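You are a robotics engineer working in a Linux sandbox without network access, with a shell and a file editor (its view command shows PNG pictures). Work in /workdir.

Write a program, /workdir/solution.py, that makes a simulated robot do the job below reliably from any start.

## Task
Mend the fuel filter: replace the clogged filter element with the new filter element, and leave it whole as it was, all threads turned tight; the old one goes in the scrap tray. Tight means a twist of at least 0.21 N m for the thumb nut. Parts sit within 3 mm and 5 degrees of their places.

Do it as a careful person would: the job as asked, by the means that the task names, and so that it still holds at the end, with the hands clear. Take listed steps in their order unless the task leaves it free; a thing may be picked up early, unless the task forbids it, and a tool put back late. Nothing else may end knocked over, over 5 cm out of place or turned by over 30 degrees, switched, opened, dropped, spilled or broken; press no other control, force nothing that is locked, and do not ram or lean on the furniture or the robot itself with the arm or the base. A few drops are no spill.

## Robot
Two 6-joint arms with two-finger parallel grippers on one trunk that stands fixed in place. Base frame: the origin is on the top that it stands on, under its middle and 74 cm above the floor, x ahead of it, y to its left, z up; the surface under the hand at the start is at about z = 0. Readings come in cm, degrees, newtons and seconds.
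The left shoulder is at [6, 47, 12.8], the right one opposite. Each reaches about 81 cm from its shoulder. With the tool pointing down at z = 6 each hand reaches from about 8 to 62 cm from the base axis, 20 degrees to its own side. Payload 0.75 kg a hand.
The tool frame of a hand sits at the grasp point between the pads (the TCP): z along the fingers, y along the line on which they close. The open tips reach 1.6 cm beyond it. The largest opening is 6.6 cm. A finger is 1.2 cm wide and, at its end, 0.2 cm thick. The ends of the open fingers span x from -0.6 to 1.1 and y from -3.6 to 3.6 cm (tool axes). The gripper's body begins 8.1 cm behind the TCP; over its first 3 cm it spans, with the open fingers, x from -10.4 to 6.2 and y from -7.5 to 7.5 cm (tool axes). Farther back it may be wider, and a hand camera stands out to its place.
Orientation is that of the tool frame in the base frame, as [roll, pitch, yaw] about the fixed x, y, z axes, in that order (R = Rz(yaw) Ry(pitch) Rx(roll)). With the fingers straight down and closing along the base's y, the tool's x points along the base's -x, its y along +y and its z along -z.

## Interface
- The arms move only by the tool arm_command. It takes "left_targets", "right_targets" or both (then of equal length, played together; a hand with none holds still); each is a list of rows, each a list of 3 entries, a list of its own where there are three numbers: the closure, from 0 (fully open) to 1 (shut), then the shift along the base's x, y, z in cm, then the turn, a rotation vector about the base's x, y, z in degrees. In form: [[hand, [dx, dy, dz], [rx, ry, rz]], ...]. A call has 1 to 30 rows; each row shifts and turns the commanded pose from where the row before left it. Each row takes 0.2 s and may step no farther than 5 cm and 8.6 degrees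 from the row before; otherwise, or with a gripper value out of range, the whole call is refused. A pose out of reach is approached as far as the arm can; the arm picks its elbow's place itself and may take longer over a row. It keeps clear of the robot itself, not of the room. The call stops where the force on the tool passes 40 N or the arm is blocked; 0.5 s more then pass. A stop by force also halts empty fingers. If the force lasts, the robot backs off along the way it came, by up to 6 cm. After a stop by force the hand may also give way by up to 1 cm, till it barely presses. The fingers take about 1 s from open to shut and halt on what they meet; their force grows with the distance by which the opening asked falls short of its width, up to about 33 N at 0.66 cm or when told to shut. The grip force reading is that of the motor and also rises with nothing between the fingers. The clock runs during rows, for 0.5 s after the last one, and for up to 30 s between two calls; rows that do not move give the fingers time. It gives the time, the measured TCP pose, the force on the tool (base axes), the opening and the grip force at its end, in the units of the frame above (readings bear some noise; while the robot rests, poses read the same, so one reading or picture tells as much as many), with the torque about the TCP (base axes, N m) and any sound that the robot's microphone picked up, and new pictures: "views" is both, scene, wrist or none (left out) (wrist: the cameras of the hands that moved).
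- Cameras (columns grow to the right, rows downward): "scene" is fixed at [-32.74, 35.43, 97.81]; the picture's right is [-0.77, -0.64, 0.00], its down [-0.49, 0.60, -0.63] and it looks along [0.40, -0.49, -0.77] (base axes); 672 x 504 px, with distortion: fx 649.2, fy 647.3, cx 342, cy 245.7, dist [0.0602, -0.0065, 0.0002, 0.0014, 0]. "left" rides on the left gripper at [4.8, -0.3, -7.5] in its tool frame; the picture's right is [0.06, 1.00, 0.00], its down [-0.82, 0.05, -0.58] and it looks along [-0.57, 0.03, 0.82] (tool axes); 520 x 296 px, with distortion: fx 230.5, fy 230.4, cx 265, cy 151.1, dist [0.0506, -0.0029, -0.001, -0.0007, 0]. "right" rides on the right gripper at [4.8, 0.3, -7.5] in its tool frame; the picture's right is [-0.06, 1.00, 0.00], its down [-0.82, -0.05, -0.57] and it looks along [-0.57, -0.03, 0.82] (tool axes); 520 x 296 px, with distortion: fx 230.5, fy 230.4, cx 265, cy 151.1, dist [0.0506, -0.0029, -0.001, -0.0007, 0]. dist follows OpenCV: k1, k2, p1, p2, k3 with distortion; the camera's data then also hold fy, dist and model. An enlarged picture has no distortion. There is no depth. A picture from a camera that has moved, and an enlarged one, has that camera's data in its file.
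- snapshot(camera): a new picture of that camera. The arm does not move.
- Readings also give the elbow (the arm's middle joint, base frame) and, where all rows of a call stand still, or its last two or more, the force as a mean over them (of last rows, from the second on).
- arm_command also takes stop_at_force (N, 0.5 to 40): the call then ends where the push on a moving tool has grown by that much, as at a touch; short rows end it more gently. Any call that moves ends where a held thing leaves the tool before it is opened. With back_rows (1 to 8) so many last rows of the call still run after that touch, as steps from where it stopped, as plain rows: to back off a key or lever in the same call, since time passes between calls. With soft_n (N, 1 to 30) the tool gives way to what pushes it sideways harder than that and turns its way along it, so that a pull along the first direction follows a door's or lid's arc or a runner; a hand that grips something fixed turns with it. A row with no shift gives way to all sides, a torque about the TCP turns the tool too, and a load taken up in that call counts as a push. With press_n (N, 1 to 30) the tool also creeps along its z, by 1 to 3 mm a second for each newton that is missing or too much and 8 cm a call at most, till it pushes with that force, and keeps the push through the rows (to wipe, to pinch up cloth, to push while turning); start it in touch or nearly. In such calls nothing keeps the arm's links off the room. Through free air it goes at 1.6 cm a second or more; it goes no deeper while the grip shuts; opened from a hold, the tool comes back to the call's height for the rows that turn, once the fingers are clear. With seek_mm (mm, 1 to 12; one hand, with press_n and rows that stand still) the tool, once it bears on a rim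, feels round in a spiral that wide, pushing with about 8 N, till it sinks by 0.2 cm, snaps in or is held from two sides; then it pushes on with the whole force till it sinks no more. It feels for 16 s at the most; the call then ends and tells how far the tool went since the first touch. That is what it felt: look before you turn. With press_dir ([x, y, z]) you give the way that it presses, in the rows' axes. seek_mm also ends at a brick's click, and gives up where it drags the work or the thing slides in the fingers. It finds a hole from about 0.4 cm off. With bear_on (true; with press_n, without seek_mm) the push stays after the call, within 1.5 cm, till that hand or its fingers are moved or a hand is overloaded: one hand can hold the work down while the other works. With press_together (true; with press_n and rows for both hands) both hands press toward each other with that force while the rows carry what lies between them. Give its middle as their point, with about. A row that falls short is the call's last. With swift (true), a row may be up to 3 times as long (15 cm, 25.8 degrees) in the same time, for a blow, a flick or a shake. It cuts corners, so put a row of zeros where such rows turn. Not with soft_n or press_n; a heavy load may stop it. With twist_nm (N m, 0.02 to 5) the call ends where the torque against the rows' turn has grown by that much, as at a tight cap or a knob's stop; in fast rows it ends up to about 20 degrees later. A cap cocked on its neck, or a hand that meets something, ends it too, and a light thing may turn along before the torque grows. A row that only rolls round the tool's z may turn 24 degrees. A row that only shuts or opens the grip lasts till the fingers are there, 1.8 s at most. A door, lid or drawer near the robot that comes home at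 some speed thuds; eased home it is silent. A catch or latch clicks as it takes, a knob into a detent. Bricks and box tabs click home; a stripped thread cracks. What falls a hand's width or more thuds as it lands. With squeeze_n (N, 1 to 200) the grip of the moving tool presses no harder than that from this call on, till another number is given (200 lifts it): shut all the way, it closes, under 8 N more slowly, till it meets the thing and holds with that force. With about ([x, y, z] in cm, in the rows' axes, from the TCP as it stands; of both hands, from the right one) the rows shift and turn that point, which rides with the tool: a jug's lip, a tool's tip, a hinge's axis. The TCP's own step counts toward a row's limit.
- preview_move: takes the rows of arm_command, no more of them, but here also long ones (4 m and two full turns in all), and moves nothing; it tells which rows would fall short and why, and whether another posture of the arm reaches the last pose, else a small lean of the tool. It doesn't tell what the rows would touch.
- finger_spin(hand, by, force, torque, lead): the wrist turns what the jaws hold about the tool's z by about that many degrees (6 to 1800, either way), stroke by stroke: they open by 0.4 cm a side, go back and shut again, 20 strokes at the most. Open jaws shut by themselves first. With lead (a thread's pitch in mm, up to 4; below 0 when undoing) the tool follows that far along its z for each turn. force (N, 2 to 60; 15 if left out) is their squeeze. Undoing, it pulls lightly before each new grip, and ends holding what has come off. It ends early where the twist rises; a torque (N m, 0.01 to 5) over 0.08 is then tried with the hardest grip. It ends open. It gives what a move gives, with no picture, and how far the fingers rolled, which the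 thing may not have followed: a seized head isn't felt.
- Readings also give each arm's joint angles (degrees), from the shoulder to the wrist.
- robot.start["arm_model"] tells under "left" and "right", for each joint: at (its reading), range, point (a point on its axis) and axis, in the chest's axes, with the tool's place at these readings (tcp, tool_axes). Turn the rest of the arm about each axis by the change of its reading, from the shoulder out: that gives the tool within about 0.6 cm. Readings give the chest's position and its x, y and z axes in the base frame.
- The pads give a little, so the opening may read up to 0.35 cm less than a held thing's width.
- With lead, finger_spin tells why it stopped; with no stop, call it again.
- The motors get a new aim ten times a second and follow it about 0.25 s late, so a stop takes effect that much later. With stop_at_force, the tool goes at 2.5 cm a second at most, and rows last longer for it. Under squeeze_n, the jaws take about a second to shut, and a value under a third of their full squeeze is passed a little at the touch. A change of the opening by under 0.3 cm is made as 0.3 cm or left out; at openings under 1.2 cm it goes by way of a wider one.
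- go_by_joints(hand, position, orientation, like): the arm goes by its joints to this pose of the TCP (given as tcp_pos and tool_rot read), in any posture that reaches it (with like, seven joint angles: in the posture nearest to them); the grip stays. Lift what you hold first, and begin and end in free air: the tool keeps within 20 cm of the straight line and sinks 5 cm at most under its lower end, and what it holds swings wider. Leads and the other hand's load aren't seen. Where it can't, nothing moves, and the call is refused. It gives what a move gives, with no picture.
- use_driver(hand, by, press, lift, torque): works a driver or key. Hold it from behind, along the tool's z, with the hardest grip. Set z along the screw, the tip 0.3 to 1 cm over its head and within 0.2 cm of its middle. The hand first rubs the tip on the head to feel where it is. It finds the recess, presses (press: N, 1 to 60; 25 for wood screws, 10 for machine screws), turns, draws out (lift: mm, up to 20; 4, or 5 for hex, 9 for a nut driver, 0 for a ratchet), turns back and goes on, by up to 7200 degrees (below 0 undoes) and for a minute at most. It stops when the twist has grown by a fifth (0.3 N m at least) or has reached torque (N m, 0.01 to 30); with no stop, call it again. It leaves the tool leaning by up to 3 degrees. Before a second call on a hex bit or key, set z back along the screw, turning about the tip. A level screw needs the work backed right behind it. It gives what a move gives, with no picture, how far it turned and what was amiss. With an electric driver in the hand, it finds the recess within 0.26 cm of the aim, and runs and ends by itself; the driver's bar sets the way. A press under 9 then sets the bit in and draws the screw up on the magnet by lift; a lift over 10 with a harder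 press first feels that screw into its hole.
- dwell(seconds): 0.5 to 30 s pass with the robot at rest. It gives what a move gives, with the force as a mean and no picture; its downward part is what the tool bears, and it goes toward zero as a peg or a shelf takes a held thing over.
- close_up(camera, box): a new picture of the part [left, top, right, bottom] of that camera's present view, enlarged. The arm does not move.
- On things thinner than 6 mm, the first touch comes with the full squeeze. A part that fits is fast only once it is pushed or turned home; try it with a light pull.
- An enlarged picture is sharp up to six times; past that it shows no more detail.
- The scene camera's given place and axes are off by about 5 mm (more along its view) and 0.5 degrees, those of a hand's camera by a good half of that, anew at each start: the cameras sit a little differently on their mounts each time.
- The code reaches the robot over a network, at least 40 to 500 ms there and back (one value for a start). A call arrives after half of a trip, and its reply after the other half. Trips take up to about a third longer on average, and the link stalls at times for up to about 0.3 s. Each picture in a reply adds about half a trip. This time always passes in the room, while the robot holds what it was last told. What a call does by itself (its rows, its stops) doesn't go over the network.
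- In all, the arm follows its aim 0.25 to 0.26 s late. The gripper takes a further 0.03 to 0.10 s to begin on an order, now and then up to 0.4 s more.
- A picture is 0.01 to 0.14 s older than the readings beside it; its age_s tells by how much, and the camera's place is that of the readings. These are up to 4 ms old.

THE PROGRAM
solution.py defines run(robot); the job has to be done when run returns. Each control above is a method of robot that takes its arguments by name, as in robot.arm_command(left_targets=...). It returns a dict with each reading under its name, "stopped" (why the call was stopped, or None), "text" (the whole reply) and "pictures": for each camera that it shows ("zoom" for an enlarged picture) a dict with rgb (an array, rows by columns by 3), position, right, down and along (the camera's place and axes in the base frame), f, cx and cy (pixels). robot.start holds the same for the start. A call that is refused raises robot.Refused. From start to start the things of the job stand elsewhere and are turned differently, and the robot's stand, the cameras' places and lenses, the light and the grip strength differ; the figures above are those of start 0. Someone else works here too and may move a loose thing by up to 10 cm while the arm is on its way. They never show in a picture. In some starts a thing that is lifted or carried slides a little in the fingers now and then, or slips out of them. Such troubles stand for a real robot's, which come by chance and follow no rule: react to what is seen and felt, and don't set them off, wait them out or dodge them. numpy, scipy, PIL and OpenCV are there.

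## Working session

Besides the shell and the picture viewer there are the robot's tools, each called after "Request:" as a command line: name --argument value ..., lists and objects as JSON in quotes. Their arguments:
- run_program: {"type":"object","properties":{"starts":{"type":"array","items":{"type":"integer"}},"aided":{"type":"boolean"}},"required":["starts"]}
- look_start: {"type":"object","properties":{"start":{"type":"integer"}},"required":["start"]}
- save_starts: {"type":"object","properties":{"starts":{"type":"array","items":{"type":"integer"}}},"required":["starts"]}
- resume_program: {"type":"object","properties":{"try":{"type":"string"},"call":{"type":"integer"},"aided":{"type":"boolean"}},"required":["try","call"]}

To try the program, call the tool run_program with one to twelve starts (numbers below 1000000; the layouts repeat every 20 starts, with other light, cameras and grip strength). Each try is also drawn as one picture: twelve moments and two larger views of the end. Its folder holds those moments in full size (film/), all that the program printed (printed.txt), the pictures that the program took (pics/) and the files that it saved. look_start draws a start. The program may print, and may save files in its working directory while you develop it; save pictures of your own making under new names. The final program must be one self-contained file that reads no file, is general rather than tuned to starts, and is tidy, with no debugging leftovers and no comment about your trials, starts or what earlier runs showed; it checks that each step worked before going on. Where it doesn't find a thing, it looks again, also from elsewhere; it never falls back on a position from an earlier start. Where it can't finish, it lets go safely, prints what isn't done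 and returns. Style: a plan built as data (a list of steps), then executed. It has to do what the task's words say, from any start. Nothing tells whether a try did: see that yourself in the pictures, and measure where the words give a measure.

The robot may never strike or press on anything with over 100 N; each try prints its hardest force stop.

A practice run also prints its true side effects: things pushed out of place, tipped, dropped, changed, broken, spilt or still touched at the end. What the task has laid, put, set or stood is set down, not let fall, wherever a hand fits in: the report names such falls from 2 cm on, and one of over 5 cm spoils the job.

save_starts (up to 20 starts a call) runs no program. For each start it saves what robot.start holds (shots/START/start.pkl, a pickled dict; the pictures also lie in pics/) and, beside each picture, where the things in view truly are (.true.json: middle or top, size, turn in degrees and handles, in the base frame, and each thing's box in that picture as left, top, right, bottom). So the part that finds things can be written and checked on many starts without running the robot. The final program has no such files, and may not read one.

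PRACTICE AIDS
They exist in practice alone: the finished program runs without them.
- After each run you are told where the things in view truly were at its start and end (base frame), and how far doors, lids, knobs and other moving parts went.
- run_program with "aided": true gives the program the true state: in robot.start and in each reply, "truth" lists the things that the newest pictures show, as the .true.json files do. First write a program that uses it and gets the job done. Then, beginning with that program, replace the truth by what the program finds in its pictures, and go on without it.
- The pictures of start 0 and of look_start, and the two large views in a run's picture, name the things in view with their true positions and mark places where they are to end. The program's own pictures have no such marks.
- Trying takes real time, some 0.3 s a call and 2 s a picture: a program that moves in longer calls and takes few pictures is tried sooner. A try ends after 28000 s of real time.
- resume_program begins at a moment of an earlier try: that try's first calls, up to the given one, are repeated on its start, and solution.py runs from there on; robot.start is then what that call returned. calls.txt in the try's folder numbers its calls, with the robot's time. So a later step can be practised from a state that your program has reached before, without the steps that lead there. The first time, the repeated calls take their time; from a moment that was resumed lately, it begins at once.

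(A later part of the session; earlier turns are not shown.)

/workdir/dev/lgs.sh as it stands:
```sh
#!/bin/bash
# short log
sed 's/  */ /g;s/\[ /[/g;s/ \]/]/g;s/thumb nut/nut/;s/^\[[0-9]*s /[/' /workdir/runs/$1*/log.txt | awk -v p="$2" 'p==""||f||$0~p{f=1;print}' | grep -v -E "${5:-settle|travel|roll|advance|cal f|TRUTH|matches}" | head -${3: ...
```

Request:
run_program --starts '[3100,3101,3102,3103,3104,3105,3106,3107,3108,3109,3110,3111]' --aided true

```text
start 3100: the program ran to its end; ended at 1052 s after 685 calls; force stops 0; side effects: none; picture: runs/061_start3100/film.png
truly, at the start (base frame, cm): new filter element middle [12.9, -23.5, 4.1], turned -125.0 degrees; filter cover middle [12.0, -10.0, 9.7], turned -90.0 degrees; thumb nut middle [12.0, -10.0, 13.5], turned -90.0 degrees; scrap top [15.0, 11.0, 0.4], turned -90.0 degrees; leaflet middle [40.3, -6.0, 13.3], turned -72.0 degrees; valve pack middle [14.4, 26.0, 1.1], turned 180.0 degrees
truly, at the end (base frame, cm): filter cover middle [12.0, -10.1, 9.7], turned -81.0 degrees; thumb nut middle [12.0, -10.0, 13.5], turned 173.0 degrees; clogged filter element middle [14.9, 11.1, 4.5], turned -59.0 degrees; scrap top [15.0, 11.0, 0.4], turned -90.0 degrees; duct tape middle [44.0, -65.0, 2.4], turned -30.0 degrees; valve pack middle [14.4, 26.0, 1.1], turned 180.0 degrees
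put the cover on: the cover slipped out of the fingers
start the thumb nut on its thread: the thumb nut slipped out of the fingers
start the thumb nut on its thread: the thumb nut slipped out of the fingers
Done: the filter is whole and tight with the new element, and the old one is in the scrap tray.

start 3101: the program ran to its end; ended at 1264 s after 735 calls; force stops 0; side effects: none; picture: runs/061_start3101/film.png
truly, at the start (base frame, cm): new filter element middle [37.2, -13.5, 4.1], turned -56.0 degrees; filter cover middle [27.0, 5.0, 9.7], turned -90.0 degrees; thumb nut middle [27.0, 5.0, 13.5], turned -90.0 degrees; scrap top [30.0, 26.0, 0.4], turned -90.0 degrees; scrap tray middle [30.0, 26.0, 1.8], turned -90.0 degrees; valve pack middle [29.4, 41.0, 1.1], turned 180.0 degrees; leaflet middle [59.1, -1.4, 13.3], turned -94.0 degrees; ball bearing middle [3.4, 9.0, 0.7], turned -97.0 degrees
truly, at the end (base frame, cm): filter cover middle [27.0, 5.0, 9.7], turned -97.0 degrees; thumb nut middle [27.0, 5.0, 13.5], turned 141.0 degrees; clogged filter element middle [29.8, 27.2, 4.5], turned -66.0 degrees; scrap top [30.0, 26.0, 0.4], turned -90.0 degrees; valve pack middle [29.4, 41.0, 1.1], turned 180.0 degrees; scrap tray middle [30.0, 26.0, 1.8], turned -90.0 degrees; duct tape middle [59.0, -50.0, 2.4], turned -30.0 degrees
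set the thumb nut aside: the thumb nut slipped out of the fingers
put the new element in: the new element is not where it was
put the new element in: the new element slipped out of the fingers
start the thumb nut on its thread: the thumb nut slipped out of the fingers
Done: the filter is whole and tight with the new element, and the old one is in the scrap tray.

start 3102: the program ran to its end; ended at 814 s after 504 calls; force stops 0; side effects: none; picture: runs/061_start3102/film.png
truly, at the start (base frame, cm): new filter element middle [30.6, -14.7, 4.1], turned -28.0 degrees; filter cover middle [27.0, 5.0, 9.7], turned -90.0 degrees; thumb nut middle [27.0, 5.0, 13.5], turned -90.0 degrees; scrap top [30.0, 26.0, 0.4], turned -90.0 degrees; scrap tray middle [30.0, 26.0, 1.8], turned -90.0 degrees; leaflet middle [54.0, 9.1, 13.3], turned -86.0 degrees; valve pack middle [29.4, 41.0, 1.1], turned 180.0 degrees; ball bearing middle [3.4, 9.0, 0.7], turned -97.0 degrees
truly, at the end (base frame, cm): filter cover middle [27.0, 5.1, 9.7], turned -97.0 degrees; thumb nut middle [27.0, 5.0, 13.5], turned 58.0 degrees; clogged filter element middle [29.9, 27.2, 4.5], turned -66.0 degrees; valve pack middle [29.4, 41.0, 1.1], turned 180.0 degrees; scrap tray middle [30.0, 26.0, 1.8], turned -90.0 degrees; duct tape middle [59.0, -50.0, 2.4], turned -30.0 degrees
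Done: the filter is whole and tight with the new element, and the old one is in the scrap tray.

start 3103: the program ran to its end; ended at 6605 s after 1527 calls; force stops 0; side effects: ws element old was dropped, not set down; picture: runs/061_start3103/film.png
truly, at the start (base frame, cm): new filter element middle [12.7, -10.9, 4.1], turned 139.0 degrees; filter cover middle [27.0, -15.0, 9.7], turned -90.0 degrees; thumb nut middle [27.0, -15.0, 13.5], turned -90.0 degrees; scrap top [30.0, 6.0, 0.4], turned -90.0 degrees; leaflet middle [45.0, -26.3, 13.3], turned -92.0 degrees; valve pack middle [29.4, 21.0, 1.1], turned 180.0 degrees
truly, at the end (base frame, cm): new filter element middle [12.7, -10.9, 4.1], turned 139.0 degrees; filter cover middle [15.1, -25.8, 2.9], turned -80.0 degrees; thumb nut middle [23.9, -30.4, 0.9], turned -100.0 degrees; clogged filter element middle [26.4, 6.6, 3.0], turned 180.0 degrees; scrap top [30.0, 6.0, 0.4], turned -90.0 degrees; leaflet middle [45.0, -26.3, 13.3], turned -92.0 degrees; valve pack middle [29.4, 21.0, 1.1], turned 180.0 degrees
put the clogged element in the scrap tray: the clogged element slipped out of the fingers
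put the clogged element in the scrap tray: the clogged element slipped out of the fingers
put the clogged element in the scrap tray: the clogged element was not found
put the clogged element in the scrap tray: the clogged element was not found
put the clogged element in the scrap tray: the clogged element was not found
put the clogged element in the scrap tray: the clogged element was not found
put the clogged element in the scrap tray: the clogged element was not found
put the clogged element in the scrap tray: the clogged element was not found
Not done: put the clogged element in the scrap tray; put the new element in; put the cover on; start the thumb nut on its thread; turn the thumb nut tight; see that the scrap tray is in its place

start 3104: the program ran to its end; ended at 836 s after 541 calls; force stops 0; side effects: none; picture: runs/061_start3104/film.png
truly, at the start (base frame, cm): new filter element middle [19.2, -10.4, 4.1], turned -13.0 degrees; filter cover middle [27.0, 5.0, 9.7], turned -90.0 degrees; thumb nut middle [27.0, 5.0, 13.5], turned -90.0 degrees; scrap top [30.0, 26.0, 0.4], turned -90.0 degrees; scrap tray middle [30.0, 26.0, 1.8], turned -90.0 degrees; valve pack middle [29.4, 41.0, 1.1], turned 180.0 degrees; leaflet middle [50.0, -3.0, 13.3], turned -92.0 degrees; ball bearing middle [3.4, 9.0, 0.7], turned -97.0 degrees; duct tape middle [59.0, -50.0, 2.4], turned -30.0 degrees
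truly, at the end (base frame, cm): filter cover middle [27.0, 5.1, 9.7], turned -87.0 degrees; thumb nut middle [27.0, 5.0, 13.5], turned 54.0 degrees; clogged filter element middle [29.7, 27.2, 4.5], turned -66.0 degrees; scrap top [30.0, 26.0, 0.4], turned -90.0 degrees; valve pack middle [29.4, 41.0, 1.1], turned 180.0 degrees; scrap tray middle [30.0, 26.0, 1.8], turned -90.0 degrees; duct tape middle [59.0, -50.0, 2.4], turned -30.0 degrees
put the cover on: the cover slipped out of the fingers
Done: the filter is whole and tight with the new element, and the old one is in the scrap tray.

start 3105: the program ran to its end; ended at 745 s after 501 calls; force stops 0; side effects: none; picture: runs/061_start3105/film.png
truly, at the start (base frame, cm): new filter element middle [7.7, -24.8, 4.1], turned -128.0 degrees; filter cover middle [17.0, -15.0, 9.7], turned -90.0 degrees; thumb nut middle [17.0, -15.0, 13.5], turned -90.0 degrees; scrap top [20.0, 6.0, 0.4], turned -90.0 degrees; leaflet middle [42.8, -26.3, 13.3], turned -101.0 degrees; valve pack middle [19.4, 21.0, 1.1], turned 180.0 degrees
truly, at the end (base frame, cm): filter cover middle [17.0, -15.0, 9.7], turned -114.0 degrees; thumb nut middle [17.0, -15.0, 13.5], turned 62.0 degrees; clogged filter element middle [20.0, 7.7, 4.5], turned -86.0 degrees; scrap top [20.0, 6.0, 0.4], turned -90.0 degrees; leaflet middle [42.8, -26.3, 13.3], turned -101.0 degrees; valve pack middle [19.4, 21.0, 1.1], turned 180.0 degrees; duct tape middle [49.0, -70.0, 2.4], turned -30.0 degrees
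put the cover on: the cover slipped out of the fingers
Done: the filter is whole and tight with the new element, and the old one is in the scrap tray.

start 3106: the program ran to its end; ended at 1074 s after 650 calls; force stops 0; side effects: none; picture: runs/061_start3106/film.png
truly, at the start (base frame, cm): new filter element middle [26.2, -13.5, 4.1], turned 47.0 degrees; filter cover middle [27.0, 5.0, 9.7], turned -90.0 degrees; thumb nut middle [27.0, 5.0, 13.5], turned -90.0 degrees; scrap top [30.0, 26.0, 0.4], turned -90.0 degrees; scrap tray middle [30.0, 26.0, 1.8], turned -90.0 degrees; leaflet middle [54.5, 0.1, 13.3], turned -82.0 degrees; valve pack middle [29.4, 41.0, 1.1], turned 180.0 degrees; duct tape middle [59.0, -50.0, 2.4], turned -30.0 degrees; ball bearing middle [3.4, 9.0, 0.7], turned -97.0 degrees
truly, at the end (base frame, cm): filter cover middle [27.0, 5.0, 9.7], turned -61.0 degrees; thumb nut middle [27.0, 5.0, 13.5], turned -1.0 degrees; clogged filter element middle [30.6, 27.0, 4.5], turned -64.0 degrees; scrap top [30.0, 26.0, 0.4], turned -90.0 degrees; valve pack middle [29.4, 41.0, 1.1], turned 180.0 degrees; scrap tray middle [30.0, 26.0, 1.8], turned -90.0 degrees; duct tape middle [59.0, -50.0, 2.4], turned -30.0 degrees
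put the clogged element in the scrap tray: the clogged element slipped out of the fingers
put the cover on: the cover slipped out of the fingers
start the thumb nut on its thread: the thumb nut is not where it was
start the thumb nut on its thread: the thumb nut slipped out of the fingers
Done: the filter is whole and tight with the new element, and the old one is in the scrap tray.

start 3107: the program ran to its end; ended at 1053 s after 615 calls; force stops 0; side effects: none; picture: runs/061_start3107/film.png
truly, at the start (base frame, cm): new filter element middle [14.3, -24.4, 4.1], turned -136.0 degrees; filter cover middle [12.0, -10.0, 9.7], turned -90.0 degrees; thumb nut middle [12.0, -10.0, 13.5], turned -90.0 degrees; scrap top [15.0, 11.0, 0.4], turned -90.0 degrees; leaflet middle [41.5, -21.7, 13.3], turned -77.0 degrees; valve pack middle [14.4, 26.0, 1.1], turned 180.0 degrees
truly, at the end (base frame, cm): filter cover middle [12.1, -10.0, 9.7], turned -86.0 degrees; thumb nut middle [12.0, -10.0, 13.5], turned 57.0 degrees; clogged filter element middle [15.4, 11.3, 3.1], turned 0.0 degrees; leaflet middle [41.5, -21.7, 13.3], turned -77.0 degrees; duct tape middle [44.0, -65.0, 2.4], turned -30.0 degrees; valve pack middle [14.4, 26.0, 1.1], turned 180.0 degrees
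put the clogged element in the scrap tray: the clogged element slipped out of the fingers
put the clogged element in the scrap tray: the clogged element slipped out of the fingers
put the clogged element in the scrap tray: the clogged element slipped out of the fingers
Done: the filter is whole and tight with the new element, and the old one is in the scrap tray.

start 3108: the program ran to its end; ended at 1412 s after 595 calls; force stops 0; side effects: ws filter cover is still touched; picture: runs/061_start3108/film.png
truly, at the start (base frame, cm): new filter element middle [21.5, -24.3, 4.1], turned 32.0 degrees; filter cover middle [12.0, -10.0, 9.7], turned -90.0 degrees; thumb nut middle [12.0, -10.0, 13.5], turned -90.0 degrees; scrap top [15.0, 11.0, 0.4], turned -90.0 degrees; duct tape middle [44.0, -65.0, 2.4], turned -30.0 degrees; leaflet middle [40.3, -16.1, 13.3], turned -91.0 degrees; valve pack middle [14.4, 26.0, 1.1], turned 180.0 degrees
truly, at the end (base frame, cm): new filter element middle [12.0, -10.0, 5.9], turned 61.0 degrees; filter cover middle [11.8, -15.7, 17.5], turned 157.0 degrees; thumb nut middle [5.1, -24.5, 0.9], turned -68.0 degrees; clogged filter element middle [14.9, 11.1, 4.5], turned -88.0 degrees; scrap top [15.0, 11.0, 0.4], turned -90.0 degrees; scrap tray middle [15.0, 11.0, 1.8], turned -90.0 degrees; leaflet middle [40.3, -16.1, 13.3], turned -91.0 degrees; ball bearing middle [-11.6, -6.0, 0.7], turned -97.0 degrees; valve pack middle [14.4, 26.0, 1.1], turned 180.0 degrees
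set the cover aside: the cover slipped out of the fingers
set the cover aside: the cover slipped out of the fingers
Looking elsewhere for the cover: the filter could not be measured
Looking elsewhere for the cover: the filter could not be measured
Looking elsewhere for the cover: the filter could not be measured
Looking elsewhere for the cover: the filter could not be measured
Looking elsewhere for the cover: the filter could not be measured
Looking elsewhere for the cover: the filter could not be measured
set the cover aside: the cover slipped out of the fingers
put the new element in: the new element is not where it was
put the cover on: the right arm was stopped
put the cover on: the right arm was stopped
put the cover on: the right arm was stopped
put the cover on: the right arm was stopped
put the cover on: the right arm was stopped
put the cover on: the right arm was stopped
put the cover on: the right arm was stopped
put the cover on: the right arm was stopped
set down what the hands hold: the right arm was stopped
set down what the hands hold: the right arm was stopped
set down what the hands hold: the right arm was stopped
set down what the hands hold: the right arm was stopped
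set down what the hands hold: the right arm was stopped
set down what the hands hold: the right arm was stopped
set down what the hands hold: the right arm was stopped
set down what the hands hold: the right arm was stopped
Not done: put the cover on; start the thumb nut on its thread; turn the thumb nut tight; see that the scrap tray is in its place; set down what the hands hold

start 3109: the program ran to its end; ended at 993 s after 551 calls; force stops 0; side effects: none; picture: runs/061_start3109/film.png
truly, at the start (base frame, cm): new filter element middle [16.3, -24.6, 4.1], turned 92.0 degrees; filter cover middle [27.0, -15.0, 9.7], turned -90.0 degrees; thumb nut middle [27.0, -15.0, 13.5], turned -90.0 degrees; scrap top [30.0, 6.0, 0.4], turned -90.0 degrees; valve pack middle [29.4, 21.0, 1.1], turned 180.0 degrees; leaflet middle [53.7, -14.4, 13.3], turned -93.0 degrees
truly, at the end (base frame, cm): filter cover middle [27.0, -14.9, 9.7], turned -81.0 degrees; thumb nut middle [27.0, -15.0, 13.5], turned 106.0 degrees; clogged filter element middle [30.3, 4.7, 4.5], turned -78.0 degrees; scrap top [30.0, 6.1, 0.4], turned -90.0 degrees; valve pack middle [29.4, 21.0, 1.1], turned 180.0 degrees
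set the thumb nut aside: the thumb nut slipped out of the fingers
put the clogged element in the scrap tray: the clogged element slipped out of the fingers
put the clogged element in the scrap tray: the clogged element slipped out of the fingers
start the thumb nut on its thread: the thumb nut is not where it was
Done: the filter is whole and tight with the new element, and the old one is in the scrap tray.

start 3110: the program ran to its end; ended at 1174 s after 626 calls; force stops 0; side effects: none; picture: runs/061_start3110/film.png
truly, at the start (base frame, cm): new filter element middle [28.4, -13.1, 4.1], turned 99.0 degrees; filter cover middle [27.0, 5.0, 9.7], turned -90.0 degrees; thumb nut middle [27.0, 5.0, 13.5], turned -90.0 degrees; scrap top [30.0, 26.0, 0.4], turned -90.0 degrees; scrap tray middle [30.0, 26.0, 1.8], turned -90.0 degrees; valve pack middle [29.4, 41.0, 1.1], turned 180.0 degrees; leaflet middle [58.3, 1.5, 13.3], turned -95.0 degrees; ball bearing middle [3.4, 9.0, 0.7], turned -97.0 degrees
truly, at the end (base frame, cm): filter cover middle [27.0, 5.1, 9.7], turned -99.0 degrees; thumb nut middle [27.0, 5.0, 13.5], turned -81.0 degrees; clogged filter element middle [30.5, 27.2, 4.5], turned -80.0 degrees; scrap top [30.0, 26.0, 0.4], turned -90.0 degrees; valve pack middle [29.4, 41.0, 1.1], turned 180.0 degrees; scrap tray middle [30.0, 26.0, 1.8], turned -90.0 degrees; duct tape middle [59.0, -50.0, 2.4], turned -30.0 degrees
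set the thumb nut aside: the thumb nut slipped out of the fingers
set the cover aside: the cover slipped out of the fingers
put the new element in: the new element slipped out of the fingers
Done: the filter is whole and tight with the new element, and the old one is in the scrap tray.

start 3111: the program ran to its end; ended at 1200 s after 627 calls; force stops 0; side effects: none; picture: runs/061_start3111/film.png
truly, at the start (base frame, cm): new filter element middle [36.9, -11.9, 4.1], turned 90.0 degrees; filter cover middle [27.0, 5.0, 9.7], turned -90.0 degrees; thumb nut middle [27.0, 5.0, 13.5], turned -90.0 degrees; scrap top [30.0, 26.0, 0.4], turned -90.0 degrees; scrap tray middle [30.0, 26.0, 1.8], turned -90.0 degrees; valve pack middle [29.4, 41.0, 1.1], turned 180.0 degrees; leaflet middle [58.4, 8.2, 13.3], turned -86.0 degrees; ball bearing middle [3.4, 9.0, 0.7], turned -97.0 degrees
truly, at the end (base frame, cm): filter cover middle [27.0, 5.0, 9.7], turned -96.0 degrees; thumb nut middle [27.0, 5.0, 13.5], turned -129.0 degrees; clogged filter element middle [30.3, 27.1, 4.5], turned -64.0 degrees; scrap top [30.0, 26.0, 0.4], turned -90.0 degrees; valve pack middle [29.4, 41.0, 1.1], turned 180.0 degrees; scrap tray middle [30.0, 26.0, 1.8], turned -90.0 degrees; duct tape middle [59.0, -50.0, 2.4], turned -30.0 degrees
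set the thumb nut aside: the thumb nut slipped out of the fingers
set the cover aside: the cover slipped out of the fingers
put the clogged element in the scrap tray: the clogged element slipped out of the fingers
Done: the filter is whole and tight with the new element, and the old one is in the scrap tray.
```

```bash
cd /workdir; grep -h "  pull" runs/061*/log.txt | sed 's/.*\[//; s/\]//' | awk '{print int($3)}' | sort -n | uniq -c | tr '\n' ';'; echo; dev/lgs.sh 061_start3103 "put the clogged" 45 170 "settle|travel|roll|cal f|advance|measure|hold|closed|comes"; echo; dev/lgs.sh 061_start3108 "set the cover" 14 170 "settle|travel|roll|advance|measure|hold|closed|comes|judge|matches|cal f"
```

```text
      9 -21;     13 -20;      6 -19;      6 -18;      5 -17;      3 -16;      1 -15;      1 -14;      1 -12;      1 -9;      8 -2;      5 -1;
[#163] ===== put the clogged element in the scrap tray
[#165] matches [(0.94, [29.4, 6.3]), (0.43, [29.4, 0.6]), (0.42, [34.8, 6.3])]
[#167] matches [(0.94, [29.4, 6.3]), (0.42, [29.4, 0.6]), (0.42, [34.8, 6.3])]
[#167] tray [29.4 6.3 0.] 90.0 [[30.0, 6.0, 0.4], -90.0]
[#167] next move clogged element right grip tilt 20 w 5.3 to [29.4 4.8 4.5] lean 0 to 0 goal cpu 2.2
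[#186] released clogged element 3 [26.84 -14.73 15.05] lean 0 to 118
[#186] PRINT put the clogged element in the scrap tray: the clogged element slipped out of the fingers
[#188] matches [(0.93, [29.4, 6.6]), (0.42, [29.4, 0.6]), (0.42, [34.8, 6.3])]
[#190] matches [(0.94, [29.4, 6.3]), (0.42, [34.8, 6.3]), (0.42, [29.4, 0.6])]
[#190] tray [29.4 6.3 0.] 90.0 [[30.0, 6.0, 0.4], -90.0]
[#196] judge [26.86 -14.86 5.98] lean 1 to -9 score 0.66 [0.57, 0.64, 0.73]
[#196] inspected clogged element [26.87 -14.76 5.9] True [26.86 -14.86 5.98] lean 1 to -9 true [27.0, -15.0, 5.9] tilt 0 yaw -84.0
[#196] next move clogged element right grip tilt 20 w 5.3 to [29.4 4.8 4.5] lean 0 to 0 goal cpu 2.0
[#213] SOUND heard thud
[#213] DROP clogged element [29.15 2.04 15.91] lean 0 to 90 filter [26.87 -14.76]
[#214] released clogged element 3 [29.15 2.04 15.91] lean 0 to 90
[#214] PRINT put the clogged element in the scrap tray: the clogged element slipped out of the fingers
[#216] TRUTH moved clogged filter element [27. -15. 5.9] -> [26.4 6.6 3.] tilt 90
[#216] matches [(0.67, [29.4, 6.3]), (0.5, [34.8, 6.3]), (0.36, [33.0, 0.6])]
[#218] matches [(0.67, [29.4, 6.3]), (0.49, [34.8, 6.3]), (0.36, [33.0, 0.6])]
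[#218] tray [29.4 6.3 0.] 90.0 [[30.0, 6.0, 0.4], -90.0]
[#220] matches [(0.86, [25.8, 3.1]), (0.56, [26.4, 7.2]), (0.49, [30.2, 5.2])]
[#226] judge [26.05 6.54 3.1] lean 92 to 90 score 0.45 [0.44, 0.5, 0.4]
[#226] judge [27.32 9.18 5.15] lean 134 to 137 score 0.3 [0.18, 0.27, 0.33]
[#226] judge [25.62 5.85 4.05] lean 74 to -1 score 0.25 [0.42, 0.24, 0.29]
[#226] inspected clogged element [25.8 7.2 2.7] False true [26.4, 6.6, 3.0] tilt 90 yaw 180.0
[#232] judge [25.84 6.57 3.1] lean 89 to 91 score 0.41 [0.55, 0.34, 0.34]
[#232] judge [25.64 8.88 5.26] lean 29 to 119 score 0.27 [0.24, 0.32, 0.19]
[#232] judge [26. 8.94 5.15] lean 136 to 94 score 0.26 [0.16, 0.36, 0.28]
[#232] inspected clogged element [27. 9.6 2.7] False true [26.4, 6.6, 3.0] tilt 90 yaw 180.0
[#235] matches [(0.75, [27.0, 1.9]), (0.67, [59.6, -74.9]), (0.65, [-13.5, 9.7])]
[#249] calibrated left [27.35 -15.37 0.] -269.84 true [15.1, -25.8, 2.9]
[#256] inspected clogged element [-14.1 13.8 4.1] False true [26.4, 6.6, 3.0] tilt 90 yaw 180.0
[#260] matches [(0.63, [44.4, -49.7]), (0.59, [45.2, -29.9]), (0.57, [63.5, -22.1])]
[#266] judge [39.53 -23.81 2.7] lean 95 to 79 score 0.38 [0.54, 0.26, 0.17]
[#266] judge [40.79 -23.29 4.75] lean 136 to 90 score 0.29 [0.23, 0.29, 0.29]
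[#266] judge [40.58 -25.19 4.1] lean 3 to -59 score 0.21 [0.25, 0.34, 0.21]
[#266] inspected clogged element [40.8 -25.8 4.1] False true [26.4, 6.6, 3.0] tilt 90 yaw 180.0
[#268] matches [(0.48, [-22.1, 9.6]), (0.46, [-14.5, 5.2]), (0.37, [-18.0, 3.1])]
[#270] matches [(0.73, [26.7, 4.6]), (0.55, [27.0, 9.7]), (0.5, [39.0, -42.9])]
[#278] judge [28.32 10.02 4.75] lean 61 to -5 score 0.36 [0.2, 0.36, 0.43]
[#278] judge [26.13 8.57 4.05] lean 77 to 91 score 0.29 [0.2, 0.26, 0.42]
[#278] judge [25.67 8.53 5.15] lean 132 to 68 score 0.29 [0.19, 0.38, 0.26]
[#278] inspected clogged element [25.8 12.9 2.7] False true [26.4, 6.6, 3.0] tilt 90 yaw 180.0
[#280] matches [(0.52, [27.6, 1.6]), (0.42, [24.0, 6.3]), (0.41, [64.9, 45.1])]

[#125] ===== set the cover aside
[#125] next move cover right grip tilt 0 w 3.1 to [0. -16.5 2.9] lean 0 to 0 goal cpu 0.5
[#143] DROP cover [11.38 -10.05 13.99] lean 1 to 114 filter [11.38 -9.71]
[#144] released cover 3 [11.38 -10.05 13.99] lean 1 to 114
[#144] PRINT set the cover aside: the cover slipped out of the fingers
[#150] inspected cover [11.38 -9.71 9.7] True [11.37 -9.68 9.51] lean 0 to -70 true [12.0, -10.0, 9.7] tilt 0 yaw -89.0
[#150] next move cover right grip tilt 0 w 3.1 to [0. -16.5 2.9] lean 0 to 0 goal cpu 0.5
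[#166] DROP cover [4.46 -13.38 17.93] lean 4 to -90 filter [11.38 -9.71]
[#167] released cover 3 [4.46 -13.38 17.93] lean 4 to -90
[#167] PRINT set the cover aside: the cover slipped out of the fingers
[#169] TRUTH moved filter cover [12. -10. 9.7] -> [10.4 -11.6 11.7] tilt 37
[#248] inspected cover [10.2 -21.9 3.18] False true [10.4, -11.6, 11.7] tilt 37 yaw -64.0
[#262] inspected cover [-11.4 -9.9 3.7] False true [10.4, -11.6, 11.7] tilt 37 yaw -64.0
[#312] inspected cover [24.3 -9.3 3.7] False true [10.4, -11.6, 11.7] tilt 37 yaw -64.0
```

```bash
cd /workdir; dev/lgs.sh 061_start3108 "put the cover on" 24 200 "settle|roll|advance|comes|judge|matches|cal f"; grep -E "cal filter|PRINT Looking|inspected" runs/061_start3108/log.txt | sed 's/  */ /g' | cut -c1-130 | sed -n 6,30p
```

```text
[#533] ===== put the cover on
[#533] next move cover right grip tilt -140 w 0.4 to [-12. -18. 3.7] lean 90 to 0 STOP cpu 7.7
[#535] travel right [16.09 -26.21 11.28] tilt 40 j6 105 err [-0.16 0.08 0.02 -0.12 0.39 0.35]
[#537] measure cover 2.5 True (0.97, [-0.13, -0.06, 0.1, -0.42, 0.37, 0.72]) [20.02 -21.44 3.] lean 180 to 166 true -
[#540] measure cover 0.8 True (0.95, [0.0, 0.02, 0.03, -0.49, 0.45, -3.82]) [20.03 -21.42 3.03] lean 180 to 162 true -
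[#554] measure cover 0.6 True (0.87, [0.06, -0.02, 0.0, -0.46, 0.69, -1.86]) [20.09 -21.44 3.03] lean 180 to 160 true -
[#560] closed cover 0.41 33.2
[#563] TEXT ["right hand out of reach, approached as far as the arm can: row 1 (row 1: the arm would meet the robot's body; short by 2.1 cm and 4.0 degrees)"]
[#564] PRINT put the cover on: the right arm was stopped
[#564] next move cover right grip tilt -140 w 0.4 to [-12. -18. 3.7] lean 90 to 0 STOP cpu 7.8
[#565] TEXT ["right hand out of reach, approached as far as the arm can: row 16 (row 16: the arm would meet the robot's body; short by 1.2 cm and 2.0 degrees)"]
[#566] PRINT put the cover on: the right arm was stopped
[#566] next move cover right grip tilt -140 w 0.4 to [-12. -18. 3.7] lean 90 to 0 STOP cpu 7.7
[#567] TEXT ["right hand out of reach, approached as far as the arm can: row 22 (row 22: the arm would meet the robot's body; short by 0.3 cm and 0.0 degrees)"]
[#568] PRINT put the cover on: the right arm was stopped
[#568] next move cover right grip tilt -140 w 0.4 to [-12. -18. 3.7] lean 90 to 0 STOP cpu 7.9
[#569] TEXT ["right hand out of reach, approached as far as the arm can: row 22 (row 22: the arm would meet the robot's body; short by 2.5 cm and 4.0 degrees)"]
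[#570] PRINT put the cover on: the right arm was stopped
[#570] next move cover right grip tilt -140 w 0.4 to [-12. -18. 3.7] lean 90 to 0 STOP cpu 8.0
[#571] TEXT ["right hand out of reach, approached as far as the arm can: row 21 (row 21: the arm would meet the robot's body; short by 2.5 cm and 4.0 degrees)"]
[#572] PRINT put the cover on: the right arm was stopped
[#572] next move cover right grip tilt -140 w 0.4 to [-12. -18. 3.7] lean 90 to 0 STOP cpu 8.2
[#573] TEXT ["right hand out of reach, approached as far as the arm can: row 22 (row 22: the arm would meet the robot's body; short by 2.4 cm and 3.0 degrees)"]
[#574] PRINT put the cover on: the right arm was stopped
[91s #37] inspected new element [ 21. -23.7 4.1] True [ 21.05 -24. 4.1 ] lean 0 to 148 true [21.5, -24.3, 4.1] tilt 0 yaw 32.0
[272s #150] inspected cover [11.38 -9.71 9.7 ] True [11.37 -9.68 9.51] lean 0 to -70 true [12.0, -10.0, 9.7] tilt 0 yaw -89.0
[321s #175] cal filter 0.58 183 state [-0.1 0.27 0.04 0.29 0.5 -0.06 -0. -0.03 0.02 0.11 -0. 0. 0.2 -0.23 -0.03] misfit 0.44
[324s #177] cal filter 0.57 175 state [-0.22 0.2 -0. 0.49 1.06 -1.1 0. 0.03 -0.02 0.21 0. 0.01 -0.01 0.12 -1.01] misfit 0.76
[328s #180] cal filter 0.55 169 state [-0.26 0.16 -0.47 0.62 1.26 -1.45 0.12 0.04 0.43 0.24 0.23 -0.09 0.17 -0.33 -1.17] misfit 1.
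[334s #182] cal filter 0.49 162 state [-0.17 0.21 -0.47 0.44 1.13 -1.13 0.14 0.03 0.42 0.26 0.12 -0.11 0.22 -0.37 -0.98] misfit 2.
[338s #184] PRINT Looking elsewhere for the cover: the filter could not be measured
[342s #187] cal filter 0.57 181 state [-0.12 0.08 -0.03 0.36 0.51 -0.53 -0.01 0.02 -0.04 0.09 -0. 0. 0.3 -0.47 0.52] misfit 0.43
[345s #189] cal filter 0.58 177 state [-0.13 0.15 -0.22 0.37 1.03 -0.8 -0.01 0.11 -0.12 0.17 -0.02 -0. 0.23 -0.22 0.23] misfit 0.9
[349s #192] cal filter 0.57 177 state [-0.25 0.19 -0.54 0.62 1.21 -1.34 -0.03 0.02 0.01 0.07 0.14 0. 0.19 -0.38 -0.11] misfit 1.58
[355s #194] cal filter 0.47 156 state [-0.21 0.1 -0.37 0.54 1.21 -1.33 -0.03 0.01 0.01 0.05 0.1 -0.01 0.18 -0.28 -0.14] misfit 1.4
[358s #196] PRINT Looking elsewhere for the cover: the filter could not be measured
[383s #203] cal filter 0.57 182 state [-0.13 0.09 -0.05 0.38 0.57 -0.61 -0.01 0.02 -0.04 0.1 -0. 0. 0.28 -0.45 0.62] misfit 0.48
[386s #205] cal filter 0.56 172 state [-0.13 0.14 -0.19 0.38 0.98 -0.15 -0.01 0.09 -0.11 0.16 -0.01 -0. 0.31 -0.24 0.96] misfit 0.
[390s #208] cal filter 0.57 177 state [-0.23 0.2 -0.5 0.6 1.16 -1.04 0. 0.02 0. 0.1 0.03 0. 0.21 -0.38 0.2 ] misfit 1.37
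[396s #210] PRINT Looking elsewhere for the cover: the filter could not be measured
[401s #213] cal filter 0.56 177 state [-0.09 0.07 -0.01 0.32 0.4 -0.61 -0.01 0. -0.03 0.07 -0. 0. 0.36 -0.51 0.29] misfit 0.32
[404s #215] cal filter 0.56 172 state [-0.22 0.09 -0.15 0.56 0.93 -1.17 -0.01 0.08 -0.1 0.16 -0.01 0. 0.21 -0.24 -0.25] misfit 0.8
[408s #218] cal filter 0.57 176 state [-0.28 0.17 -0.5 0.69 1.18 -1.6 -0. -0. 0. -0.02 0.04 0. 0.17 -0.38 -0.62] misfit 1.44
[414s #220] cal filter 0.47 153 state [-0.21 0.12 -0.34 0.52 1.07 -1.51 0.01 -0.01 -0.01 -0.07 -0.05 -0.01 0.19 -0.35 -0.63] misfi
[418s #222] PRINT Looking elsewhere for the cover: the filter could not be measured
[507s #248] inspected cover [ 10.2 -21.9 3.18] False true [10.4, -11.6, 11.7] tilt 37 yaw -64.0
[553s #262] inspected cover [-11.4 -9.9 3.7] False true [10.4, -11.6, 11.7] tilt 37 yaw -64.0
[578s #269] cal filter 0.58 184 state [-0.08 0.09 -0.06 0.28 0.62 -0.7 -0.01 0.03 -0.05 0.11 -0. 0. 0.32 -0.39 0.66] misfit 0.52
[581s #271] cal filter 0.58 179 state [-0.2 0.16 -0.2 0.5 0.98 -1.45 -0.01 0.1 -0.11 0.16 -0.01 0. 0.14 -0.24 -0.1 ] misfit 0.82
```

```bash
cd /workdir && ls && ls src dev && wc -l src/* && cat clean.sh build.sh
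```

```text
__pycache__
build.sh
clean.sh
dev
mont.py
pics
runs
shots
solution.py
src
start0
dev:
__pycache__
at.sh
cal.py
clean_039.py
clean_046.py
clean_058.py
dbg.py
err.py
exp1.py
exp10.py
exp11.py
exp2.py
exp3.py
exp4.py
exp5.py
exp6.py
exp7.py
exp8.py
exp9.py
feas.py
feas2.py
geo.pkl
geo.py
geo2.py
lay.py
lg.sh
lgs.sh
lib.py
lib0.py
maps.py
mk.sh
mock.py
plot.py
pole.py
refit.py
res9.py
src_029
src_034
src_038
src_050
src_056
src_060
stage.py
stage2.py
stress.py
sub.py
t1.py
t10.py
t11.py
t12.py
t13.py
t14.py
t15.py
t16.py
t17.py
t2.py
t3.py
t4.py
t5.py
t6.py
t7.py
t8.py
t9.py
tbare.py
tcls.py
tfind.py
trk.py

src:
10_head.py
20_shapes.py
30_vision.py
35_finding.py
40_arm.py
45_eyes.py
50_bench.py
60_hand.py
65_nut.py
70_job.py
  119 src/10_head.py
  166 src/20_shapes.py
  149 src/30_vision.py
  150 src/35_finding.py
  194 src/40_arm.py
  107 src/45_eyes.py
  196 src/50_bench.py
  395 src/60_hand.py
   92 src/65_nut.py
  357 src/70_job.py
 1925 total
cd /workdir; python3 - <<'P'
import glob
open('solution.py','w').write('\n\n\n'.join(open(f).read().strip('\n') for f in sorted(glob.glob('src/*.py')))+'\n')
P
python3 -m py_compile solution.py
cd /workdir; cat src/*.py dev/dbg.py "$@" > solution.py; python3 -m py_compile solution.py
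```

```bash
cd /workdir && cat src/10_head* src/20_shapes*
```

```text
"""Replace the element of a fuel filter: nut off, cover off, elements swapped, cover on, nut tight.

Lengths are in cm and angles in degrees. Poses are 4 x 4 matrices in the base frame.
"""
from collections import namedtuple
from itertools import product

import cv2
import numpy as np
from numpy.linalg import inv, norm
from scipy.ndimage import maximum_filter1d
from scipy.optimize import least_squares
from scipy.sparse.csgraph import dijkstra
from scipy.spatial.transform import Rotation


class Trouble(Exception):
    """A step did not work out, but may be tried again."""


# ---------------------------------------------------------------- geometry

UP = np.array([0.0, 0.0, 1.0])


def unit(v):
    return v / (norm(v, axis=-1, keepdims=True) + 1e-12)


def frame(rotation=None, place=(0, 0, 0)):
    pose = np.eye(4)
    pose[:3, 3] = place
    if rotation is not None:
        pose[:3, :3] = rotation
    return pose


def shift(x=0.0, y=0.0, z=0.0):
    return frame(place=(x, y, z))


def turn(x=0.0, y=0.0, z=0.0):
    return frame(cv2.Rodrigues(np.radians(np.array([x, y, z], float)))[0])


def from_vector(v):
    """The pose with this shift and rotation vector."""
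    return shift(*v[:3]) @ turn(*v[3:])


def to_vector(pose):
    return np.r_[pose[:3, 3], Rotation.from_matrix(pose[:3, :3]).as_rotvec(degrees=True)]


def change(a, b):
    """The shift and the turn, both in base axes, that lead from pose a to pose b."""
    return to_vector(frame(b[:3, :3] @ a[:3, :3].T, b[:3, 3] - a[:3, 3]))


def changed(pose, v):
    return frame(turn(*v[3:])[:3, :3] @ pose[:3, :3], pose[:3, 3] + v[:3])


def apply(pose, points):
    return np.asarray(points, float) @ pose[:3, :3].T + pose[:3, 3]


def axes_frame(axes, place):
    u, _, vt = np.linalg.svd(np.array(axes, float).T)
    return frame(u @ vt, place)


def bearing(v):
    return np.degrees(np.arctan2(v[1], v[0]))


def heading(angle):
    return np.array([np.cos(np.radians(angle)), np.sin(np.radians(angle)), 0.0])


def wrap(angle):
    return (angle + 180) % 360 - 180


def lean(pose):
    """The angle between the pose's z and the upright."""
    return np.degrees(np.arccos(np.clip(pose[2, 2], -1, 1)))


def swing(a, b):
    """The least rotation that takes direction a to direction b."""
    return frame(Rotation.align_vectors([b], [a])[0].as_matrix())


def straight(corners, pace):
    """Poses along straight lines through the corners, the first left out, at most pace cm or 7 degrees apart."""
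    poses = []
    for a, b in zip(corners, corners[1:]):
        step = change(a, b)
        count = int(max(norm(step[:3]) / pace, norm(step[3:]) / 7)) + 1
        poses += [changed(a, step * (k + 1) / count) for k in range(count)]
    return poses


def apart(a, b):
    """The level distance between two poses."""
    return norm(a[:2, 3] - b[:2, 3])


def yaw_of(pose):
    """The bearing square to the pose's y: for a hand, the way that its camera looks."""
    return bearing(pose[:2, 1]) - 90


def hand_pose(place, yaw, tilt=0.0):
    """Fingers down, the camera looking toward yaw, the tips raised that way by tilt."""
    return shift(*place) @ turn(z=yaw) @ turn(y=180 - tilt)


# ---------------------------------------------------------------- shapes

# What an edge looks like, going from inside a shape to outside it.
DARK, BRASS, BRIGHT, EITHER = range(4)
# An edge point is a row: place (3), tangent (3), outward direction (3), tone.


class Lathe:
    """A turned shape. Its profile runs from the top's middle outward and down.

    Each corner is (radius, height, tone of the outline from there on, tone of the ring there).
    A face seen at a slant whose sine is under gloss mirrors the room, and so is outside the outline.
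    """

    def __init__(self, *corners, gloss=0.0):
        self.corners, self.gloss = np.array([corner[:2] for corner in corners], float), gloss
        self.outlines = [corner[2] for corner in corners]
        self.rings = [corner[3] if len(corner) > 3 else None for corner in corners]
        self.sides = np.diff(self.corners, axis=0)
        self.normals = unit(np.c_[-self.sides[:, 1], self.sides[:, 0]])
        self.radius, self.height = self.corners.max(0)

    @staticmethod
    def spun(profile, angles):
        """(radial, axial) pairs as vectors at these angles round the axis."""
        profile = np.broadcast_to(profile, (len(angles), 2))
        return np.c_[profile[:, 0] * np.cos(angles), profile[:, 0] * np.sin(angles), profile[:, 1]]

    def edges(self, eye):
        rows = []
        for k in range(1, len(self.sides)):
            count = max(20, int(38 * np.sqrt(self.corners[k, 0])))
            angles = (np.arange(count) + 0.5) * 2 * np.pi / count
            points = self.spun(self.corners[k], angles)
            before, after = ((unit(eye - points) * self.spun(normal, angles)).sum(1) > self.gloss
                             for normal in self.normals[k - 1:k + 1])
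            if self.rings[k] is not None:
                tone, shown = self.rings[k], before | after
                outward = -unit(np.where(after[:, None], self.sides[k], self.sides[k - 1]))
            elif self.outlines[k] is not None and self.normals[k - 1] @ self.sides[k] < 0:
                tone, shown, outward = self.outlines[k], before != after, self.normals[k - 1] + self.normals[k]
            else:
                continue
            tangents = self.spun((1, 0), angles + np.pi / 2)
            rows.append(np.c_[points, tangents, self.spun(outward, angles), np.full(count, tone)][shown])
        for corner, side, normal, tone in zip(self.corners, self.sides, self.normals, self.outlines):
            if tone is None or normal[0] < 0.3 or norm(side) < 0.25:
                continue
            depth = self.gloss / 2 * norm(eye - (0, 0, corner[1])) - normal[1] * (eye[2] - corner[1])
            graze = (corner[0] + depth / normal[0]) / (norm(eye[:2]) + 1e-6)
            if abs(graze) < 0.97:
                count = max(1, int(norm(side) / 0.35))
                along = corner + np.outer((np.arange(count) + 0.5) / count, side)
                for sign in (1, -1):
                    angles = np.full(count, np.arctan2(eye[1], eye[0]) + sign * np.arccos(graze))
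                    rows.append(np.c_[self.spun(along, angles), self.spun(unit(side), angles),
                                      self.spun(normal, angles), np.full(count, tone)])
        return np.vstack(rows)

    def hides(self, eye, points):
        length = norm(eye - points, axis=1)
        (x, y, z), (dx, dy, dz) = points.T, unit(eye - points).T
        hidden = np.zeros(len(points), bool)
        for (r0, z0), (r1, z1) in zip(self.corners[:-1], self.corners[1:]):
            if z0 == z1:
                t = (z0 - z) / (dz + 1e-12)
                radius = np.hypot(x + t * dx, y + t * dy)
                hidden |= (t > 0.06) & (t < length) & (radius >= min(r0, r1)) & (radius <= max(r0, r1))
                continue
            slope = (r1 - r0) / (z1 - z0)
            radius = r0 + slope * (z - z0)
            a = dx * dx + dy * dy - (slope * dz) ** 2 + 1e-12
            b = x * dx + y * dy - radius * slope * dz
            square = b * b - a * (x * x + y * y - radius * radius)
            for sign in (1, -1):
                t = (-b + sign * np.sqrt(np.maximum(square, 0))) / a
                within = (z + t * dz >= min(z0, z1)) & (z + t * dz <= max(z0, z1))
                hidden |= (square > 1e-6) & (t > 0.06) & (t < length) & within
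        return hidden


class Flat:
    """A shape given by fixed edges, which hides nothing."""

    def __init__(self, edges):
        self.rows = np.vstack(edges)

    def edges(self, eye):
        return self.rows

    def hides(self, eye, points):
        return np.zeros(len(points), bool)


def straight_edge(a, b, outward, tone, count):
    a, b = np.array(a, float), np.array(b, float)
    points = a + np.outer(np.linspace(0.08, 0.9, count), b - a)
    return np.c_[points, np.tile(np.r_[unit(b - a), outward, tone], (count, 1))]


class Plate(Flat):
    """The filter's black foot with its four bright bolts."""

    HALF = np.array([6.53, 5.03])

    def __init__(self):
        angles = np.arange(12) * np.pi / 6
        outward, tangents = Lathe.spun((1, 0), angles), Lathe.spun((1, 0), angles + np.pi / 2)
        super().__init__([np.c_[(5.45 * a, 3.95 * b, 0.82) + 0.447 * outward, tangents, outward, np.full(12, BRIGHT)]
                          for a in (1, -1) for b in (1, -1)])

    def edges(self, eye):
        rows = [self.rows]
        for outward in np.array([[1, 0], [0, 1], [-1, 0], [0, -1]]):
            middle, half = outward * self.HALF, outward[::-1] * self.HALF
            z = 0.0 if (eye[:2] - middle) @ outward > 0 else 0.62
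            rows.append(straight_edge([*(middle - half), z], [*(middle + half), z], [*outward, 0], DARK, 20))
        return np.vstack(rows)


def finger_edges(width):
    """The outline of both fingertips in the tool frame, as the hand's camera sees it."""
    lines = [((0.6, 0.0, 1.577), (-0.205, 0.0, 1.568), (0, -1, 1)),
             ((-0.205, 0.0, 1.568), (-1.147, 0.265, -0.944), (-1, -1, 0)),
             ((0.808, 0.018, 1.576), (1.219, 0.916, -0.443), (1, 0, 1))]
    gap = np.array([0, width / 2, 0])
    return Flat([straight_edge((a + gap) * side, (b + gap) * side, outward * side, DARK, 14)
                 for a, b, outward in lines for side in np.array([[1, 1, 1], [1, -1, 1]])])


def element(pleats, caps):
    """pleats is the tone of their outline, and caps that of the end caps against them."""
    return Lathe((0.9, 0, None), (0.9, 8.2, None, BRIGHT), (2.62, 8.2, DARK), (2.7, 8.12, DARK), (2.7, 7.9, caps),
                 (2.6, 7.9, pleats), (2.6, 0.3, None), (2.7, 0.3, caps), (2.7, 0.08, DARK), (2.62, 0, DARK),
                 (0.9, 0, None, DARK), (0.9, 8.2, None))


NUT = Lathe((0.425, 0, None), (0.425, 1.8, None, BRASS), (1.526, 1.8, BRASS), (1.606, 1.72, BRASS),
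            (1.606, 0.66, BRASS), (1.526, 0.58, BRASS), (1.0, 0.58, BRASS), (1.0, 0, BRASS, EITHER),
            (0.425, 0, None, DARK), (0.425, 1.8, None))
COVER = Lathe((0.6, 3.6, None), (0.6, 5.72, None), (0.68, 5.8, None, EITHER), (1.5, 5.8, DARK), (1.6, 5.7, DARK),
              (1.6, 4.02, None), (3.55, 4.02, DARK), (3.7, 3.87, DARK), (3.7, 0, DARK), (3.38, 0, None, DARK),
              (3.38, 3.6, None), (0.6, 3.6, None), gloss=0.2)
NEW_ELEMENT, OLD_ELEMENT = element(BRASS, DARK), element(DARK, EITHER)
BOWL = Lathe((0, 13.9, None), (0.4, 13.9, None), (0.4, 12.2, None), (0.52, 12.2, None), (0.52, 1.8, None),
             (3.05, 1.8, None), (3.05, 7.45, None, BRIGHT), (3.25, 7.45, None), (3.25, 6.7, None),
             (3.83, 6.7, EITHER), (3.83, 1.1, None, DARK), (3.84, 0.65, None), (0, 0.65, None))
PLATE = Plate()

# One finger's bulk in the tool frame, y counted from its pad.
FINGER = np.array([(x * half, y, z) for half, thick, z in ((0.7, 0.25, 1.7), (1.4, 1.2, -1.0), (1.9, 3.2, -4.0))
                   for x in (1, -1) for y in (-0.05, thick)])
# The bulk behind the fingers: the rail with the camera on its near side, the bracket on its far side, the wrist.
PALM = np.array([(x, y, z) for x in (-2.5, 0, 2.5, 6.5) for y in np.linspace(-7.5, 7.5, 7) for z in (-7, -11)] +
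                [(x, y, z) for x in (-10.4, -7.8, -5.2) for y in (-3, 0, 3) for z in (-8.1, -11)] +
                [(x, y, z) for x in (-4, 4) for y in (-4, 0, 4) for z in (-11, -15, -19, -23)])
OPEN_WIDTH = 6.6


def hand_bulk(opening):
    return np.vstack([PALM] + [(FINGER + (0, opening / 2, 0)) * (1, side, 1) for side in (1, -1)])


HAND = hand_bulk(OPEN_WIDTH)
```

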